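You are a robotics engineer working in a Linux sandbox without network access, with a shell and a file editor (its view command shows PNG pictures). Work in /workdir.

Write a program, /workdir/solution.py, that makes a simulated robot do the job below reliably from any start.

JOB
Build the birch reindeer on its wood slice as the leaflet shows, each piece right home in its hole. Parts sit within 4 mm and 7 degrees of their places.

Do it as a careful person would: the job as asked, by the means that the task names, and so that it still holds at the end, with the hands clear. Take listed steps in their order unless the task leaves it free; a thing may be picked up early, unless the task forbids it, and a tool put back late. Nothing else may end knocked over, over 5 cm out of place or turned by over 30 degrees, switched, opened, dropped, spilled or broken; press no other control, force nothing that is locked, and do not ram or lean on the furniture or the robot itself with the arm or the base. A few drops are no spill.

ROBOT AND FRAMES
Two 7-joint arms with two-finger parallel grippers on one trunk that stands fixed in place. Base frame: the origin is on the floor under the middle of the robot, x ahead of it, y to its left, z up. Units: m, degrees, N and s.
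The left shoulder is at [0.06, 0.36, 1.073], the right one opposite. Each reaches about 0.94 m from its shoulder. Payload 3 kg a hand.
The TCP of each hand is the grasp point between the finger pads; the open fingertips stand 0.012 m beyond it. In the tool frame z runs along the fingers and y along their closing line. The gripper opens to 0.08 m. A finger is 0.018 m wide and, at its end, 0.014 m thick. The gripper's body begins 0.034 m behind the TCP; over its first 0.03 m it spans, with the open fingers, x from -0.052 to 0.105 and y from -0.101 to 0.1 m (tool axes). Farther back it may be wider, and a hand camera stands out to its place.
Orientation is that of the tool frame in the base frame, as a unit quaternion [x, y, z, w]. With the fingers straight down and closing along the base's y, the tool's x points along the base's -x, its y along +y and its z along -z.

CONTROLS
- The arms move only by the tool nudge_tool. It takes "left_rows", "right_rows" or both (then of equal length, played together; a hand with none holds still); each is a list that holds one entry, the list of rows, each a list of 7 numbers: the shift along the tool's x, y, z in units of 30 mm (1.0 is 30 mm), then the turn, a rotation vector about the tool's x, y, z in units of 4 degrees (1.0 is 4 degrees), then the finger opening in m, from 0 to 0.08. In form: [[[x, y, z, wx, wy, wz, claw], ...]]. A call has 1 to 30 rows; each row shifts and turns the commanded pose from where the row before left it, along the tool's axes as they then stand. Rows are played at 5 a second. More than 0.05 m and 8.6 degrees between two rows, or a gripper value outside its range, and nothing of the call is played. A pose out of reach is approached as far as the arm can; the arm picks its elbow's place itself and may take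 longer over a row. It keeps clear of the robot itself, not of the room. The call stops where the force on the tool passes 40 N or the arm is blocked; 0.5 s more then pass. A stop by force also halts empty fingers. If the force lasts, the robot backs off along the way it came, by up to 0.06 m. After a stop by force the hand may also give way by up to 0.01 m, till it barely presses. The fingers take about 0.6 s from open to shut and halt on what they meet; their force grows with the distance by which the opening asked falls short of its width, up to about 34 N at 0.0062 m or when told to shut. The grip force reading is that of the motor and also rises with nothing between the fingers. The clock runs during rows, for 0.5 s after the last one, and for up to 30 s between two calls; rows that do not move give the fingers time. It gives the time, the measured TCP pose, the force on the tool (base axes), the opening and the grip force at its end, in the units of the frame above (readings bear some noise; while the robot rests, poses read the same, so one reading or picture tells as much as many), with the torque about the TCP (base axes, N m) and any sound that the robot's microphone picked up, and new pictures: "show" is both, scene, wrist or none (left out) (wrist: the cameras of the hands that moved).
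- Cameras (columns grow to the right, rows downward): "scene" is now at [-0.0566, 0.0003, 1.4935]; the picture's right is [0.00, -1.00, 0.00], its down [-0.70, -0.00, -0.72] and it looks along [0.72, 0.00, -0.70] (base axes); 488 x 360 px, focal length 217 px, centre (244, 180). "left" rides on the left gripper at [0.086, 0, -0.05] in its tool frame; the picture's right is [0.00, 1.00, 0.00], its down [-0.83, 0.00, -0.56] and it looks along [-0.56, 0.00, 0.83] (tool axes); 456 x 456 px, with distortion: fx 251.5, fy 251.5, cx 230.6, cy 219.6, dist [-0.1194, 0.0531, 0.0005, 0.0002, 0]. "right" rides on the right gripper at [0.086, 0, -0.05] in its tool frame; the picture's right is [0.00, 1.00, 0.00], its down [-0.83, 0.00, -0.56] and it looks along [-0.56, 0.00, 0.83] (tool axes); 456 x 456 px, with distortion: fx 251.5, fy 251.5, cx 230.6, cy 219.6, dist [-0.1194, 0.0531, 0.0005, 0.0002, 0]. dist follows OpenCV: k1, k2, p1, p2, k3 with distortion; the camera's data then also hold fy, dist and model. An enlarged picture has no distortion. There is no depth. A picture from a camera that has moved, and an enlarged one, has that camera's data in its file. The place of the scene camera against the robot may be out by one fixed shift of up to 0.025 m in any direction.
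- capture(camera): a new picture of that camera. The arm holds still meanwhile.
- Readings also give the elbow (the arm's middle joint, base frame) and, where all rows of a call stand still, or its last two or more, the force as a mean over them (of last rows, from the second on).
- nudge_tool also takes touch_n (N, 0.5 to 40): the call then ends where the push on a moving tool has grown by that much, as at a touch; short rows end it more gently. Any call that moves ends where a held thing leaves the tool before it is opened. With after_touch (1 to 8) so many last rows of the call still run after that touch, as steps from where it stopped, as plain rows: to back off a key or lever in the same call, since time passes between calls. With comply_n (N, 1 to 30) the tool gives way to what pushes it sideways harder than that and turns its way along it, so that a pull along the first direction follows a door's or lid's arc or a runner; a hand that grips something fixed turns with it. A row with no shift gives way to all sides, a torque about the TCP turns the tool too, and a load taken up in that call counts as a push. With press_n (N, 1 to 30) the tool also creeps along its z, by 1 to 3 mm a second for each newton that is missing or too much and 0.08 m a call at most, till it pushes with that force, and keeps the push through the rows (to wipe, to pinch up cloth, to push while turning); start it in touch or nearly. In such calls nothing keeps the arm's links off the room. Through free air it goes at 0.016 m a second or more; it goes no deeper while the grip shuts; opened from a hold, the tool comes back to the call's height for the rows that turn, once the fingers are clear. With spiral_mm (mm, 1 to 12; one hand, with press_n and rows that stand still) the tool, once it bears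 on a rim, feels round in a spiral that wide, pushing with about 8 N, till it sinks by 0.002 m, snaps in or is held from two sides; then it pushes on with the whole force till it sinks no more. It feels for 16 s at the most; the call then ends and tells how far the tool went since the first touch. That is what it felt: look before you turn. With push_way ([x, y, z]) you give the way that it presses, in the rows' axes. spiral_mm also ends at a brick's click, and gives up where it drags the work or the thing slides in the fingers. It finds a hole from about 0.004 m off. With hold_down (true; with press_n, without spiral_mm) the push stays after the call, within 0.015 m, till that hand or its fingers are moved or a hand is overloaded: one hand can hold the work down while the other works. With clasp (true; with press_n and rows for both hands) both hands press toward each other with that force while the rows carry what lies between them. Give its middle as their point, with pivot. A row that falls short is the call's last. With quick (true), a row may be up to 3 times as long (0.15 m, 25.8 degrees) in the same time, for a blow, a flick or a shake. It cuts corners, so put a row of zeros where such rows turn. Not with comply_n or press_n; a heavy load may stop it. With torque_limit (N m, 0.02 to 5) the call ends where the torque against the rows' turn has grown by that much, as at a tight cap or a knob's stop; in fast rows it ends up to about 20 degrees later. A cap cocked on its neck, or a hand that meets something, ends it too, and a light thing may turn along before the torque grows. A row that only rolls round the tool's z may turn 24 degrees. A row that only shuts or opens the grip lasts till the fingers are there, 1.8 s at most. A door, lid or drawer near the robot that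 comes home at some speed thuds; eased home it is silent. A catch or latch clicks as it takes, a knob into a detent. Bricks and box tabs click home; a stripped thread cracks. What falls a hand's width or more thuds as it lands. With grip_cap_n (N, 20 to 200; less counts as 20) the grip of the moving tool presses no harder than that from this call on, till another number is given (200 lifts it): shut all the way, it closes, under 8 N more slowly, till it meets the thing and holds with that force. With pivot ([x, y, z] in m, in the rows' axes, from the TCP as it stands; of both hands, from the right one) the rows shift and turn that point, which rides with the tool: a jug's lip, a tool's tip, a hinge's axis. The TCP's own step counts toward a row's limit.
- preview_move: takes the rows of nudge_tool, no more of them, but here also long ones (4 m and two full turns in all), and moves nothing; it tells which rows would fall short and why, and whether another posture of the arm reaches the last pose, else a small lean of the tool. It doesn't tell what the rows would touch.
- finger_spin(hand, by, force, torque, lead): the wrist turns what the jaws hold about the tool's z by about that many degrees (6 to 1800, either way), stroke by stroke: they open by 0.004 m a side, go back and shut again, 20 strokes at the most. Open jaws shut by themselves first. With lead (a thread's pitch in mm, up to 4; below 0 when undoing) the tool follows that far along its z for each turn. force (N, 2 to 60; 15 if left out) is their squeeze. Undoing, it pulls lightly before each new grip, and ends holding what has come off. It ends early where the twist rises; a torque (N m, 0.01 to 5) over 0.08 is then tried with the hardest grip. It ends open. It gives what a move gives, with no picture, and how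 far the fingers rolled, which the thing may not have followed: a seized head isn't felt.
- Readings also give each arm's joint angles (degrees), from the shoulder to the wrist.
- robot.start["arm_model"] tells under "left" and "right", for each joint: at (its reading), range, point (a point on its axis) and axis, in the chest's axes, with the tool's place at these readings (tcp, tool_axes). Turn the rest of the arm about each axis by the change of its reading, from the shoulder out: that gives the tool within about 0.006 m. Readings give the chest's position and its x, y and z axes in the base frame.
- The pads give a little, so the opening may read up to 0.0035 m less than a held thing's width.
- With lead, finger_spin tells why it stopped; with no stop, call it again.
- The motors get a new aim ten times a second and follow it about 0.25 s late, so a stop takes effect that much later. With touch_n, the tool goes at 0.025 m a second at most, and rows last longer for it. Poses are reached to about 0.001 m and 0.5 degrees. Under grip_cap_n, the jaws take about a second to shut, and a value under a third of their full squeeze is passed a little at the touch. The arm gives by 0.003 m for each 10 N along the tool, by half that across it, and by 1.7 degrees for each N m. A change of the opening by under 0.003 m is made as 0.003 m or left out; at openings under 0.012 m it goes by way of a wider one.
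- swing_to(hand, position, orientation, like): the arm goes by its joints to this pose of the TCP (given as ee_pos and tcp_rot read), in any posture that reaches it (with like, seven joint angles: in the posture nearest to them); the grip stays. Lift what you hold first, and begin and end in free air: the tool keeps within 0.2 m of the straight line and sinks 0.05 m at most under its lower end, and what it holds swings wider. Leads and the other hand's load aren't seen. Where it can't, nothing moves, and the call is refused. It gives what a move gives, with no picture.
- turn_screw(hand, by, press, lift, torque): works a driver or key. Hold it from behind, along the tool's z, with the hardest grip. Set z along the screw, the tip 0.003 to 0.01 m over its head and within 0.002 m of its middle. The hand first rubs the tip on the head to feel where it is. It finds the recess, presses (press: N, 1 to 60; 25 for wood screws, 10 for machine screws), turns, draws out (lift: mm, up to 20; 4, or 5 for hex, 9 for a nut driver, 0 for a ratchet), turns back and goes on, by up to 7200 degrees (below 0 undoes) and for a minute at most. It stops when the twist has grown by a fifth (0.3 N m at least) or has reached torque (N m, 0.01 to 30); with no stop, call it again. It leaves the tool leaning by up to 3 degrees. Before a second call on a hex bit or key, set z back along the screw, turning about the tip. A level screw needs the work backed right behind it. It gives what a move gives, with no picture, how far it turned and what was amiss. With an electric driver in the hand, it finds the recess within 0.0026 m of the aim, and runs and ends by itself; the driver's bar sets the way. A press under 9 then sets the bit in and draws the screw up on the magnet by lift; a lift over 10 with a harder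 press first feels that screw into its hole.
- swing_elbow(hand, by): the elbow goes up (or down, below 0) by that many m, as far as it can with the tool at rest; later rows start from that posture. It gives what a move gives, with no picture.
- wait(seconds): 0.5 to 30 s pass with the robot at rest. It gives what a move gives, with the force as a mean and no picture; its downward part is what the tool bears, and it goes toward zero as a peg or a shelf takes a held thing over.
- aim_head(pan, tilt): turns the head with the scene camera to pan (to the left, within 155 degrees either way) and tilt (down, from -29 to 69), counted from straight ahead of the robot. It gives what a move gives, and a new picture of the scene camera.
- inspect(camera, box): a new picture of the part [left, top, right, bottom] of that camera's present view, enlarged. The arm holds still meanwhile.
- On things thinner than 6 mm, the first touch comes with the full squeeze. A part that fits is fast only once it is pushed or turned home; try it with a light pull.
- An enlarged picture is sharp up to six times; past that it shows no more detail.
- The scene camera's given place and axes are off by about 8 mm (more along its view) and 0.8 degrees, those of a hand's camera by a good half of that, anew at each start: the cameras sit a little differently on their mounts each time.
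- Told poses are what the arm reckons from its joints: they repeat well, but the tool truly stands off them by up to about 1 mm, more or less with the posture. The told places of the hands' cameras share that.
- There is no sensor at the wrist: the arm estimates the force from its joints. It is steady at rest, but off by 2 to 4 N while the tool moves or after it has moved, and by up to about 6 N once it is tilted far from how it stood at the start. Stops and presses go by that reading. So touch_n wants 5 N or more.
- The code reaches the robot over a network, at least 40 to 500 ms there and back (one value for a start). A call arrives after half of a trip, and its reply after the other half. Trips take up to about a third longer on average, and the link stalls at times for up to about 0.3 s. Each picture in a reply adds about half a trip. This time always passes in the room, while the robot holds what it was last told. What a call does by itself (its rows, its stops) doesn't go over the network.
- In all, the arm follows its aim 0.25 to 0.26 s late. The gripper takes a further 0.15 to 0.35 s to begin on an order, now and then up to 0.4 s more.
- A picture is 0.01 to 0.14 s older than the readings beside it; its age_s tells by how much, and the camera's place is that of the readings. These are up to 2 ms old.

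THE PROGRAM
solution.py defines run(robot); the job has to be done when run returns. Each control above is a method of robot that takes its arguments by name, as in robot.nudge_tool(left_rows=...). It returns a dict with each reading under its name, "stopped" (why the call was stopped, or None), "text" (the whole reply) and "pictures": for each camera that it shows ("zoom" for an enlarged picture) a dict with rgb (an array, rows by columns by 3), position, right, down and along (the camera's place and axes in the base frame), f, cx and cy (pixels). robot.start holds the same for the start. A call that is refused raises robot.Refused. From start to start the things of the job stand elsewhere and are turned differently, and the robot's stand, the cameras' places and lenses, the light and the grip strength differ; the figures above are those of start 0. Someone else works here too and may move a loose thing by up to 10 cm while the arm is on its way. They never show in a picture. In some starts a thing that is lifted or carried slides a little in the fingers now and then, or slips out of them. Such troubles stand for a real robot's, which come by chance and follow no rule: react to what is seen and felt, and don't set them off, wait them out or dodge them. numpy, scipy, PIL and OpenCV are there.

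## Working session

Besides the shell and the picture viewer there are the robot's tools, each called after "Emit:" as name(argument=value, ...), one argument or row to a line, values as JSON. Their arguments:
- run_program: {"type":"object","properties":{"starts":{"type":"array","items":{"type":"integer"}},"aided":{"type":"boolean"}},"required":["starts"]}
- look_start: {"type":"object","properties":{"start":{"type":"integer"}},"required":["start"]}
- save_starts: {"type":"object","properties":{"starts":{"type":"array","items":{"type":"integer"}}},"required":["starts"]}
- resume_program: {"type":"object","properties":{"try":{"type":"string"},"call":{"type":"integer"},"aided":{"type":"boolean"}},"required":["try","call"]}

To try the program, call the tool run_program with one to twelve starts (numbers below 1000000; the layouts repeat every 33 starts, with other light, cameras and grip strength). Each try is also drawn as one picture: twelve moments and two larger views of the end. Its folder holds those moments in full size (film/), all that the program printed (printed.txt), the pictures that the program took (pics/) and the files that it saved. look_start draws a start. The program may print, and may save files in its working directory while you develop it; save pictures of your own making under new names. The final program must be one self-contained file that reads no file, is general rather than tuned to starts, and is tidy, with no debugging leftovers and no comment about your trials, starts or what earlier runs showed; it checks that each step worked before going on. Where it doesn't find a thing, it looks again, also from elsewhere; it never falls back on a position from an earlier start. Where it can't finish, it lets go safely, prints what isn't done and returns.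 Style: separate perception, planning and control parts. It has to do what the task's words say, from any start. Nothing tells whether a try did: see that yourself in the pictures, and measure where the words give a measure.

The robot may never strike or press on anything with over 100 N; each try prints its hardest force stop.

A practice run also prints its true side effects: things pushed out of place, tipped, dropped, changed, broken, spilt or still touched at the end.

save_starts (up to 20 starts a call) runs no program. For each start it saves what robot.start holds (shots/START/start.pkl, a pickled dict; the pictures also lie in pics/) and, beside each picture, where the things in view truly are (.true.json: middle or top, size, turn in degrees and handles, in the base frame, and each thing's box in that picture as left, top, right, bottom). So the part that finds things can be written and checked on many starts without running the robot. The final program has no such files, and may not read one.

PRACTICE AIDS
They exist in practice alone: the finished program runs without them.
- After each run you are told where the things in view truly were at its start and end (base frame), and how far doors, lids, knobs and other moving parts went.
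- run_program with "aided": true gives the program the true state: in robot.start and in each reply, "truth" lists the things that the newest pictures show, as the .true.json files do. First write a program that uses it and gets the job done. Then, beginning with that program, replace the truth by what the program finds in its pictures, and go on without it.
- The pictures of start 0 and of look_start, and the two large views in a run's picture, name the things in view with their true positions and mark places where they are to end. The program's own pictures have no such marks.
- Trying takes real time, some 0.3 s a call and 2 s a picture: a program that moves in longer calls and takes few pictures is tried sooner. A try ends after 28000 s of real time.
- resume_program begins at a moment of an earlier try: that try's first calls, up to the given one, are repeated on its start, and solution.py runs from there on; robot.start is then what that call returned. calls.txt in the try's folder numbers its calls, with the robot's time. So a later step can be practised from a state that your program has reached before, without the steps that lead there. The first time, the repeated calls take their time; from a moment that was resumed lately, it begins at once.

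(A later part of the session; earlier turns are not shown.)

```bash
cd /workdir && cat src/30_perception.py src/35_edges.py
```

```text
# ======================================================================================
# Perception
# ======================================================================================

@dataclass(eq=False)
class View:
    """An undistorted picture from a hand's camera, and how that hand stood."""
    image: np.ndarray
    focal: float
    centre: np.ndarray
    tool: np.ndarray
    mount: np.ndarray
    hand_solids: list       # what there is of the robot's hands and their loads

    @property
    def camera(self):
        return self.tool @ self.mount

    @property
    def eye(self):
        return self.camera[:3, 3]

    def shifted(self, offset):
        return replace(self, tool=moved(self.tool, offset))

    def project(self, points):
        """Pixels and depths of points."""
        p = apply(inverse(self.camera), points)
        depth = np.maximum(p[..., 2], 1e-3)
        return p[..., :2] / depth[..., None] * self.focal + self.centre, depth

    def inside(self, pixels, margin=0):
        return ((pixels >= margin) & (pixels < np.array(self.image.shape[1::-1]) - 1 - margin)).all(-1)

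    def framing(self, point, radius):
        """The focal length and centre of an enlargement that shows so much around a point."""
        pixel, depth = self.project(point)
        zoom = np.clip(len(self.image) * depth / (2 * radius * self.focal), 1, 6)
        return self.focal * zoom, (self.centre - pixel) * zoom + len(self.image) / 2

    def covered(self, solids, margin):
        """The pixels that show these solids, or lie within a margin of them."""
        mask = np.zeros(self.image.shape[:2], np.uint8)
        for solid in solids:
            pixels, depth = self.project(solid.surface(10 * MM))
            if (depth > 0.01).any():
                cv2.fillConvexPoly(mask, cv2.convexHull(pixels[depth > 0.01].astype(np.int32)), 1)
        return cv2.dilate(mask, np.ones((2 * margin + 1,) * 2, np.uint8)) > 0


# ---------- the whole table, by colour ----------

def redness(colours):
    return ramp(np.log(colours + 4) @ np.float32([0.5, -1, 0.5]), 0.15, 0.35)


def colour_shares(image):
    """How far each pixel is of each colour class, judged against the table, which is the bluest thing."""
    image = cv2.GaussianBlur(image, (0, 0), 0.7)
    logs = np.log(image + 4)
    warmth = logs[..., 0] - logs[..., 2]
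    warmth = warmth - np.median(warmth[warmth < np.percentile(warmth, 5) + 0.2])
    light = logs.mean(-1)
    dip = cv2.morphologyEx(light, cv2.MORPH_BLACKHAT, cv2.getStructuringElement(cv2.MORPH_ELLIPSE, (27, 27)))
    solid, red, brown = ramp(warmth, 0.16, 0.32), redness(image), ramp(warmth, 0.76, 0.9)
    dark = ramp(dip, 0.2, 0.5) * ramp(warmth, 0.1, 0.25) * (1 - red)
    return np.stack([solid * (1 - brown) * (1 - red), red * solid, dark, solid])


class Template:
    """Points at which a thing in a given rest shows its colour, lacks it, and has dark marks."""

    def __init__(self, kind, rest):
        self.kind, self.rest = kind, rest
        low, high = apply(rest, kind.points).min(0), apply(rest, kind.points).max(0)
        floor = 22 * MM if kind in (LEG, ANTLER) and rest is kind.rests[0] else 0.5 * MM
        box_low = np.maximum(low - 5 * MM, (-1, -1, floor))
        local = apply(inverse(rest), np.random.default_rng(0).uniform(box_low, high + 5 * MM, (40000, 3)))
        depth = kind.distance(local)
        core = kind.solids[0].distance(local) if kind in PINS else depth
        inside, outside = (core < -0.8 * MM) & (core > -4 * MM), (depth > 2 * MM) & (depth < 5 * MM)
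        eyes = [apply(inverse(rest) @ turn(Z, a), (400, 0, 900)) for a in range(0, 360, 45)]
        outside &= sum(~hidden(eye, local - unit(eye), kind.solids) for eye in eyes) >= 3
        if kind is COLLAR:
            radial = np.hypot(local[:, 0], local[:, 1])
            inside, outside = inside & (radial > 10 * MM), outside | ((radial < 4 * MM) & (depth < 0))
        self.inside, self.outside = spread(local[inside], 90), spread(local[outside], 90)
        spots = np.array(kind.spots).reshape(-1, 3) * MM
        self.spots = spots[apply(rest, spots)[:, 2] > high[2] - 8 * MM]
        self.anchor = apply(rest, np.array((11, 0, 27)) * MM if kind is ANTLER else np.zeros(3))
        self.round = kind.spins and abs(rest[2, 2]) > 0.99
        self.half_width = 2.5 * MM if kind is ANTLER else (high - low)[:2].min() / 2


class Survey:
    """What a set of wide views shows of the table."""

    def __init__(self, views, table):
        self.views, self.table = views, table
        self.shares = [colour_shares(v.image) for v in views]
        self.blind = [v.covered(v.hand_solids, 12) for v in views]
        self.random = np.random.default_rng(0)

    def sample(self, points, colour, blind=None):
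        """Over the views that show each point: the mean and the least share of a colour, and the least
        share of anything but table. All are nan where no view shows the point."""
        total, count = np.zeros((2,) + points.shape[:-1], np.float32)
        least, solid = np.ones((2,) + points.shape[:-1], np.float32)
        for view, shares, mask in zip(self.views, self.shares, blind or self.blind):
            pixels, _ = view.project(points)
            seen = view.inside(pixels)
            u, v = (pixels[seen] + 0.5).astype(int).T
            seen[seen] = shown = ~mask[v, u]
            u, v = u[shown], v[shown]
            total[seen] += shares[colour][v, u]
            count[seen] += 1
            least[seen] = np.minimum(least[seen], shares[colour][v, u])
            solid[seen] = np.minimum(solid[seen], shares[NOT_TABLE][v, u])
        return np.where(count > 0, [total / np.maximum(count, 1), least, solid], np.nan)

    def grid(self, spacing, height):
        (x0, x1), (y0, y1) = WORKSPACE
        return np.stack(np.meshgrid(np.arange(x0, x1, spacing), np.arange(y0, y1, spacing), self.table + height,
                                    indexing="ij"), -1)[:, :, 0]

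    def score(self, template, poses):
        """How well a thing at each of these poses agrees with the views, from 0 to a little over 1."""
        def at(points):
            return points @ poses[:, :3, :3].transpose(0, 2, 1) + poses[:, None, :3, 3]

        colour = template.kind.colour
        mean, _, solid = self.sample(at(template.inside), colour)
        inside = np.nan_to_num(mean * (0.4 + 0.6 * solid), nan=0.3).mean(1)
        outside = np.nan_to_num(self.sample(at(template.outside), colour)[1], nan=0.5).mean(1)
        score = inside * (1 - outside)
        if len(template.spots):
            score *= 0.8 + 0.3 * np.nan_to_num(self.sample(at(template.spots), DARK)[0]).mean(1)
        return score

    def seeds(self, template, level):
        """Poses worth a try: the middles of patches of the right colour and breadth, at all headings."""
        spacing = 2 * MM if template.half_width < 16 * MM else 4 * MM
        grid = self.grid(spacing, level + template.anchor[2])
        mean, _, solid = self.sample(grid, template.kind.colour)
        patch = (mean > 0.55) & (solid > 0.3)
        if template.kind is not ANTLER:
            holes, count = ndimage.label(~patch)
            small = ndimage.sum_labels(~patch, holes, np.arange(count + 1)) * spacing ** 2 < 900 * MM ** 2
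            patch |= small[holes]
        breadth = ndimage.distance_transform_edt(patch) * spacing
        ridge = breadth >= ndimage.maximum_filter(breadth, 3) - 0.3 * spacing
        places = grid[ridge & (breadth > 0.5 * template.half_width) & (breadth < 1.4 * template.half_width + 5 * MM)]
        headings = [0] if template.round else range(0, 360, 12)
        poses = np.array([turn(Z, a) @ moved(template.rest, -template.anchor) for a in headings])
        poses = np.repeat(poses[None], len(places), 0)
        poses[..., :3, 3] += places[:, None]
        return poses.reshape(-1, 4, 4)

    def polish(self, template, pose, free):
        """Climbs to the best score near a pose; a free thing may also rise and lean."""
        reach = np.array([3 * MM, 3 * MM, 4 * MM * free, 0.15 * free, 0.15 * free, 0.12 * (not template.round)])
        for scale in (1, 1, 0.7, 0.5, 0.3, 0.2) * (1 + free):
            steps = self.random.normal(size=(40, 6)) * reach * scale
            steps[0] = 0
            poses = nudged(pose, steps)
            scores = self.score(template, poses)
            pose = poses[scores.argmax()]
        return scores.max(), pose

    def candidates(self, template, level=0.0, free=False):
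        poses = self.seeds(template, level)
        found = []
        if len(poses):
            scores = self.score(template, poses)
            while len(found) < 2 * template.kind.count + 3 and scores.max() > 0.2:
                best = poses[scores.argmax()]
                found.append((*self.polish(template, best, free), template))
                near = np.linalg.norm(poses[:, :3, 3] - best[:3, 3], axis=1) < 14 * MM
                scores[near & (poses[:, :3, 0] @ best[:3, 0] > 0.5)] = 0
        return found

    def find(self, wanted, known, foreign, refuted=()):
        """Looks for so many things of each kind, in their usual rests first; they may not overlap known or foreign
        ones, and what is like a refuted one counts for less."""
        things, taken = [], cKDTree(foreign[:, :2])

        def missing(kind):
            return wanted[kind] - sum(t.kind is kind for t in things)

        def discounted(score, pose, template):
            doubts = sum(t.kind is template.kind and t.kind.apart(t.pose, pose) < 12 * MM for t in refuted)
            return score * 0.7 ** doubts, pose, template

        def accept(found, least):
            for score, pose, template in sorted(itertools.starmap(discounted, found), key=lambda f: -f[0]):
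                core = apply(pose, template.inside)
                overlap = max([np.mean(t.kind.distance(apply(inverse(t.pose), core)) < 0) for t in known + things] + [0])
                astray = np.mean(taken.query(core[:, :2])[0] < 5 * MM)
                if score > least and missing(template.kind) and overlap < 0.2 and astray < 0.7:
                    things.append(Thing(template.kind, template.kind.tidied(pose)))

        usual = [c for kind in wanted if missing(kind) for c in self.candidates(template_of(kind, 0))]
        accept(usual, 0.62)
        fallen = [(score - 0.05, pose, template) for kind in wanted if missing(kind) and kind.grips
                  for rest in range(len(kind.rests)) for level in (0, 21 * MM)
                  for score, pose, template in self.candidates(template_of(kind, rest), level, True)]
        accept(usual + fallen, 0.3)
        return things

    def clutter(self, things):
        """Points over all else that stands on the table, as high as the views leave room for it.
        What stands at the back are the leaflets, and they lean away."""
        solids = [s for t in things for s in t.solids]
        blind = [mask | v.covered(solids, 5) for v, mask in zip(self.views, self.blind)]
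        grid = self.grid(6 * MM, 0)
        standing = ndimage.binary_opening(self.sample(grid + 6 * MM * Z, NOT_TABLE, blind)[1] > 0.4, np.ones((2, 2)))
        depth = np.cumsum(standing & (grid[..., 0] > 0.78), 0) * 6 * MM
        ceiling = np.where(grid[..., 0] > 0.85, 20 * MM + depth / np.tan(np.radians(LEAFLET_LEAN)), TALLEST)
        points = [np.zeros((0, 3))]
        for height in np.arange(0.01, TALLEST, 0.01):
            rim = standing & ~ndimage.binary_erosion(standing)
            under = standing.copy()
            standing &= height < ceiling
            standing[standing] = ~(self.sample(grid[standing] + height * Z, NOT_TABLE, blind)[1] < 0.4)
            points.append(grid[rim | (under & ~standing)] + height * Z)
        return np.concatenate(points + [grid[standing][::3] + TALLEST * Z])


@functools.cache
def template_of(kind, rest):
    return Template(kind, kind.rests[rest])


# ---------- one thing, by its edges ----------

@dataclass
class Leeway:
    """How far a thing may be from its expected pose: along and about three axes, in mm and degrees."""
    shifts: tuple
    turns: tuple
    axes: np.ndarray = field(default_factory=lambda: np.eye(3))

    @property
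    def sigma(self):
        return np.r_[np.array(self.shifts) * MM, np.radians(self.turns)]

    def about(self, pose):
        return Leeway(self.shifts, self.turns, pose[:3, :3])

    def strayed(self, guess, pose):
        turned = Rotation.from_matrix(pose[:3, :3] @ guess[:3, :3].T).as_rotvec()
        return np.r_[(pose[:3, 3] - guess[:3, 3]) @ self.axes, turned @ self.axes]


UNTUNED_LEEWAY = Leeway((6, 6, 5), (0.8, 0.8, 4))
STANDING_LEEWAY = Leeway((5, 5, 0.7), (0.8, 0.8, 6))
FALLEN_LEEWAY = Leeway((5, 5, 2.5), (7, 7, 8))
SHANK_LEEWAY = Leeway((0.4, 0.4, 0.4), (3, 3, 4))
GUIDE_LEEWAY = Leeway((3, 3, 0.4), (0.25, 0.25, 3))
WOBBLE_LEEWAY = Leeway((2.5, 2.5, 1.5), (3, 2, 4))              # of the head on its neck, in its own axes
LOAD_LEEWAY = Leeway((3, 0.4, 3), (0.8, 5, 1.2))                # in the tool's axes
ROLLED_LEEWAY = Leeway((3, 0.4, 3), (3, 5, 3))                  # of a pin that was taken up lying
SLID_LEEWAY = Leeway((6, 0.4, 6), (2.5, 7, 2.5))
PASSING_LEEWAY = Leeway((1.5, 1.2, 1.5), (0.6, 2, 0.8))
SEATED_LEEWAY = Leeway((1.5, 1.5, 4), (1.2, 1.2, 4))            # in the seat's axes
STILL_LEEWAY = Leeway((0.4, 0.4, 0.4), (0.2, 0.2, 0.2))         # of what has not moved
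ARMS_LEEWAY = Leeway((1.5, 1.5, 1.5), (0.25, 0.25, 0.25))       # between what the two arms reckon


@dataclass
class Sighting:
    pose: np.ndarray
    support: float          # the share of its visible edges that the pictures bear out
    samples: int            # how many edge samples were visible

    @property
    def evidence(self):
        """For choosing between poses that show more and less of a thing."""
        return self.samples * (self.support - 0.4)

    def out_of(self, expected):
        """The same, counted against at least so many samples: slipping out of sight bears nothing out."""
        samples = max(self.samples, expected)
        return Sighting(self.pose, self.support * (self.samples + 4) / (samples + 4), samples)


class EdgeFinder:
    """Compares the edges of known shapes with one view."""

    def __init__(self, view, blockers):
        self.view = view
        self.blockers = [s.grown(0.7 * MM) for s in view.hand_solids + blockers]

    def image(self):
        return cv2.GaussianBlur(self.view.image, (0, 0), 0.7)

    def visible_edge(self, kind, pose):
        edge = placed_edge(pose, kind.outline(pose, self.view.eye))
        pixels, _ = self.view.project(edge[:, 0])
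        ends, _ = self.view.project(edge[:, 0] + 0.1 * MM * unit(edge[:, 1]))
        length, inside = np.linalg.norm(ends - pixels, axis=1), self.view.inside(pixels, 4)
        return edge[inside & (length > 0.15 * length[inside].max(initial=0))
                    & ~hidden(self.view.eye, edge[:, 0], self.blockers, 0)]

    def in_picture(self, edge):
        """Pixels, pixel sizes and normals of edge samples; a normal points away from the dark side."""
        pixels, depth = self.view.project(edge[:, 0])
        normal = unit(self.view.project(edge[:, 0] + 0.1 * MM * edge[:, 1])[0] - pixels)[:, ::-1] * [1, -1]
        darker = self.view.project(edge[:, 0] + 0.1 * MM * edge[:, 2])[0] - pixels
        return pixels, depth / self.view.focal, normal * np.where((normal * darker).sum(1) > 0, -1, 1)[:, None]

    def slopes(self, edge, pivot, axes):
        """How far each edge sample moves across itself as the thing shifts, and turns about the pivot."""
        pixels, _, normal = self.in_picture(edge)
        rays = (pixels - self.view.centre) / self.view.focal
        across = np.c_[normal, -(normal * rays).sum(1)] @ self.view.camera[:3, :3].T
        return np.c_[across @ axes, np.cross(edge[:, 0] - pivot, across) @ axes]

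    def nearest_edges(self, pixels, normal, signed, reach):
        """For each sample, the offset along its normal to the likeliest edge, and that edge's strength."""
        stride = max(1.0, reach / 12)
        steps = np.arange(-int(reach / stride) - 5, int(reach / stride) + 6) * stride
        profile = 0
        for side in (-2.0, 0.0, 2.0):
            at = pixels[:, None] + steps[:, None] * normal[:, None] + side * (normal[:, ::-1] * [1, -1])[:, None]
            profile = profile + cv2.remap(self.image, at.astype(np.float32), None, cv2.INTER_LINEAR,
                                          borderMode=cv2.BORDER_REPLICATE) / 3
        slope = ndimage.gaussian_filter1d(profile, 1.2, axis=1, order=1)
        relative = slope / (ndimage.uniform_filter1d(profile, 9, axis=1) + 8)
        light = relative.mean(-1)
        tint = np.linalg.norm(relative - light[..., None], axis=-1)
        strength = np.where(signed[:, None], np.maximum(light, 0), np.hypot(light, 2.5 * tint))
        peak = (strength >= ndimage.maximum_filter1d(strength, 3, axis=1)) & (np.abs(steps) <= reach)
        merit = np.sqrt(np.minimum(strength, 0.25)) * np.exp(-0.5 * (steps / (0.8 * reach)) ** 2) * peak
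        best, rows = np.clip(merit.argmax(1), 3, len(steps) - 4), np.arange(len(pixels))
        near = best[:, None] + np.arange(-3, 4)
        rise = (slope[rows[:, None], near] * unit(slope[rows, best])[:, None]).sum(-1)
        rise = np.maximum(rise - 0.55 * rise.max(1, keepdims=True), 0) + 1e-9
        return (rise * steps[near]).sum(1) / rise.sum(1), strength[rows, best] * (merit.max(1) > 0)

    def matches(self, kind, pose, axes, reach):
        """A row for each visible edge sample: its slopes, the way to its match, how clear that is, the pixel size."""
        edge = self.visible_edge(kind, pose)
        if not len(edge):
            return np.zeros((0, 9))
        pixels, size, normal = self.in_picture(edge)
        offset, strength = self.nearest_edges(pixels, normal, edge[:, 2].any(1), max(4.0, reach / size.mean()))
        return np.c_[self.slopes(edge, pose[:3, 3], axes), offset * size, ramp(strength, 0.008, 0.03), size]

    def colours(self, kind, pose):
        """What the picture shows where the main body of a thing would be seen."""
        body = kind.solids[0].at(pose)
        points = body.surface(3 * MM)
        points = points[~hidden(self.view.eye, points, self.blockers + [body])]
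        pixels, _ = self.view.project(points)
        u, v = (pixels[self.view.inside(pixels)] + 0.5).astype(int).T
        return self.image[v, u]

    def rater(self, kind, guess):
        """A function that tells, for poses near the guess, how well each edge sample lies on a strong edge."""
        edge = spread(self.visible_edge(kind, guess), 130)
        if not len(edge):
            return lambda poses: np.zeros((len(poses), 0))
        _, size, normal = self.in_picture(edge)
        blur = max(1.0, 0.6 * MM / size.mean())
        logs = np.log(cv2.GaussianBlur(self.image, (0, 0), blur) + 8)
        logs = 2.5 * logs - 1.5 * logs.mean(-1, keepdims=True)
        dv, du = np.gradient(logs * blur, axis=(0, 1))
        tensor = np.stack([(du * du).mean(-1), 2 * (du * dv).mean(-1), (dv * dv).mean(-1)], -1)
        form = np.c_[normal[:, 0] ** 2, normal[:, 0] * normal[:, 1], normal[:, 1] ** 2]
        local = apply(inverse(guess), edge[:, 0])

        def rate(poses):
            pixels, _ = self.view.project(local @ poses[:, :3, :3].transpose(0, 2, 1) + poses[:, None, :3, 3])
            u, v = np.clip(pixels + 0.5, 0, np.array(self.image.shape[1::-1]) - 1).astype(int).transpose(2, 0, 1)
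            there = tensor[v, u]
            across, whole = (there * form).sum(-1), there[..., 0] + there[..., 2]
            return np.maximum(2 * across / (whole + 1e-9) - 1, 0) ** 2 * np.sqrt(whole / (whole + 0.07 ** 2))

        return rate


def pull(rows, reach, strayed, sigma):
    """The step that brings matched edge samples onto their edges, against the prior. Doubtful matches count less."""
    slopes, (wanted, found, size) = rows[:, :-3], rows[:, -3:].T
    scale, step = np.maximum(reach / 3.5, 0.6 * size), np.zeros(len(sigma))
    for _ in range(5):
        weight = found / (1 + ((wanted - slopes @ step) / scale) ** 2) ** 1.5 / edge_noise(size) ** 2
        step = np.linalg.solve(slopes.T @ (weight[:, None] * slopes) + np.diag(sigma ** -2),
                               slopes.T @ (weight * wanted) - strayed / sigma ** 2)
    return step


def fit(finders, kind, pose, guess, leeway):
    """Pulls a pose onto the nearest edges of the views, held back by the guess and its leeway."""
    for reach in np.array((1.6, 1.1, 0.7, 0.5, 0.5)) * MM:
        rows = np.concatenate([finder.matches(kind, pose, leeway.axes, reach) for finder in finders])
        step = pull(rows, reach, leeway.strayed(guess, pose), leeway.sigma)
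        pose = nudged(pose, step[None], leeway.axes)[0]
    wanted, found, size = rows[:, 6:].T
    miss = np.abs(wanted - rows[:, :6] @ step) / np.maximum(0.25 * MM, size)
    return Sighting(pose, np.sum(found * (1 - ramp(miss, 0.7, 1.3))) / (len(rows) + 4), len(rows))


def fit_together(own, other, error, subjects):
    """Refines the poses of things that both hands see, along with the error in where the other hand reckons it is.
    Each subject is a thing, its leeway, and what may hide it. Gives the poses and the error."""
    poses = [thing.pose for thing, _, _ in subjects]
    sigma = np.concatenate([leeway.sigma for _, leeway, _ in subjects] + [ARMS_LEEWAY.sigma[:3] / 2])
    for reach in np.array((1.1, 1.1, 0.7, 0.5, 0.5)) * MM:
        blocks = []
        for (k, (thing, leeway, blockers)), view in itertools.product(enumerate(subjects), (own, other.shifted(error))):
            rows = EdgeFinder(view, blockers).matches(thing.kind, poses[k], leeway.axes, reach)
            slopes = np.kron(np.eye(len(subjects))[k], rows[:, :6])
            blocks.append(np.c_[slopes, -rows[:, :3] @ leeway.axes.T * (view is not own), rows[:, 6:]])
        strayed = [leeway.strayed(thing.pose, pose) for (thing, leeway, _), pose in zip(subjects, poses)]
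        step = pull(np.concatenate(blocks), reach, np.concatenate(strayed + [error]), sigma)
        poses = [nudged(poses[k], step[None, 6 * k:6 * k + 6], leeway.axes)[0] for k, (_, leeway, _) in enumerate(subjects)]
        error = error + step[-3:]
    return poses, error


def edge_noise(pixel_size):
    return np.hypot(0.3 * MM, 0.6 * pixel_size)


def likely_poses(finders, kind, guess, leeway, count):
    """A few distinct poses within the leeway whose edges lie on strong edges of the views."""
    raters = [finder.rater(kind, guess) for finder in finders]
    random, sigma = np.random.default_rng(0), leeway.sigma

    def ranked(steps):
        rates = np.concatenate([rate(nudged(guess, steps, leeway.axes)) for rate in raters], 1)
        return steps[np.argsort(0.004 * ((steps / sigma) ** 2).sum(1) - rates.sum(1) / max(1, rates.shape[1]))]

    steps = random.normal(size=(2500, 6)) * sigma
    fine = np.minimum(sigma, np.r_[[1.2 * MM] * 3, [1.5 * MM / kind.size] * 3])
    for scale in (1.0, 0.5):
        steps = ranked(steps)[:60]
        steps = np.concatenate([steps, np.repeat(steps, 12, 0) + random.normal(size=(720, 6)) * fine * scale])
    chosen = []
    for pose in nudged(guess, ranked(steps), leeway.axes):
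        if len(chosen) < count and all(kind.apart(pose, other) > 2.5 * MM for other in chosen):
            chosen.append(pose)
    return chosen


def measure(finders, kind, guess, leeway):
    """The best sighting of a thing of this kind near the guess."""
    expected = int(0.75 * sum(len(finder.visible_edge(kind, guess)) for finder in finders))
    starts = [guess] + likely_poses(finders, kind, guess, leeway, 3)
    sightings = [fit(finders, kind, start, guess, leeway).out_of(expected) for start in starts]
    seen = max(sightings, key=lambda s: s.support - 0.004 * kind.apart(s.pose, guess) / MM)
    if kind.colour == RED:
        red = redness(np.concatenate([finder.colours(kind, seen.pose) for finder in finders]))
        seen.support *= ramp((red.sum() + 1) / (len(red) + 1), 0.15, 0.45)
    return seen


def measure_turned(finders, kind, guess, leeway, axis):
    """The same for a thing that may have been turned by any angle about the z of a frame."""
    seen = measure(finders, kind, guess, leeway)
    if seen.support > 0.55:
        return seen
    others = [measure(finders, kind, axis @ turn(Z, a) @ inverse(axis) @ guess, leeway) for a in range(9, 360, 9)]
    return max([seen] + others, key=lambda s: s.support - 0.0003 * gap(s.pose, guess)[1])


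def pin_pose(finders, kind, guess):
    """Finds a pin's ball near a guess, and then the way that its shank points."""
    head = kind.solids[:1]
    centre = measure(finders, Kind(kind.name, kind.colour, head, [], rounded=head, spins=True), guess, FALLEN_LEEWAY).pose[:3, 3]
    turns = [kind.rests[0]] + [turn(Z, angle) @ kind.rests[1] for angle in range(0, 360, 6)]
    poses = [frame(rest[:3, :3], centre) for rest in turns]
    return max((fit(finders, kind, pose, pose, SHANK_LEEWAY) for pose in poses), key=lambda s: s.evidence).pose


def measure_loose(finders, thing, table):
    """The best sighting of a loose thing that wide views have shown. They may have mistaken its one end for the
    other, and of a pin they show no more than the ball."""
    kind, middle = thing.kind, 17 if thing.kind is ANTLER else 0
    guesses = [pin_pose(finders, kind, thing.pose) if kind in PINS else thing.pose]
    guesses += [] if kind.spins else [thing.pose @ at_mm(middle) @ turn(Z, 180) @ at_mm(-middle)]
    resting = [pose for guess in guesses if (pose := kind.at_rest(guess, table)) is not None]
    sightings = [measure(finders, kind, pose, STANDING_LEEWAY) for pose in resting]
    if max([s.support for s in sightings], default=0) < 0.65:
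        for guess in guesses:
            seen = measure(finders, kind, guess, FALLEN_LEEWAY)
            sightings.append(replace(seen, support=seen.support - 0.06 * bool(resting)))
    return max(sightings, key=lambda s: s.support)


def uncertainty(finders, thing, leeway, point):
    """How far off a point of a thing would be at the most, if it were measured in these views."""
    knowledge = np.diag(leeway.sigma ** -2)
    for finder in finders:
        edge = finder.visible_edge(thing.kind, thing.pose)
        slopes = finder.slopes(edge, point, leeway.axes) / edge_noise(finder.in_picture(edge)[1])[:, None]
        knowledge += slopes.T @ slopes / 16
    variance = np.linalg.inv(knowledge)
    return np.sqrt(np.trace(variance[:3, :3]) + np.trace(variance[3:, 3:]) * (15 * MM) ** 2)


def calibrate(views, sightings):
    """The camera's mount and the slice's pose that best explain where each view saw the slice, and the misfit."""
    marks = np.array(SLICE.spots + [(0, 60, 0), (0, -60, 0)]) * MM
    seen = [apply(inverse(view.camera), apply(sighting.pose, marks)) for view, sighting in zip(views, sightings)]
    level = frame(turn(Z, heading(sightings[0].pose[:3, 0]))[:3, :3], sightings[0].pose[:3, 3])

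    def unpack(x):
        return twisted(CAMERA_MOUNT, x[:6]), twisted(level, np.r_[x[6:9], 0, 0, x[9]])

    def errors(x):
        mount, pose = unpack(x)
        expected = [apply(inverse(view.tool @ mount), apply(pose, marks)) for view in views]
        misses = [e[:, :2] - s[:, :2] / s[:, 2:] * e[:, 2:] for e, s in zip(expected, seen)]
        return np.r_[np.ravel(misses) / (0.3 * MM), x[:3] / (5 * MM), x[3:6] / np.radians(0.6)]

    solution = least_squares(errors, np.zeros(10), x_scale=MM, loss="soft_l1")
    return *unpack(solution.x), 0.3 * MM * np.sqrt(np.mean(solution.fun[:-6] ** 2))
```

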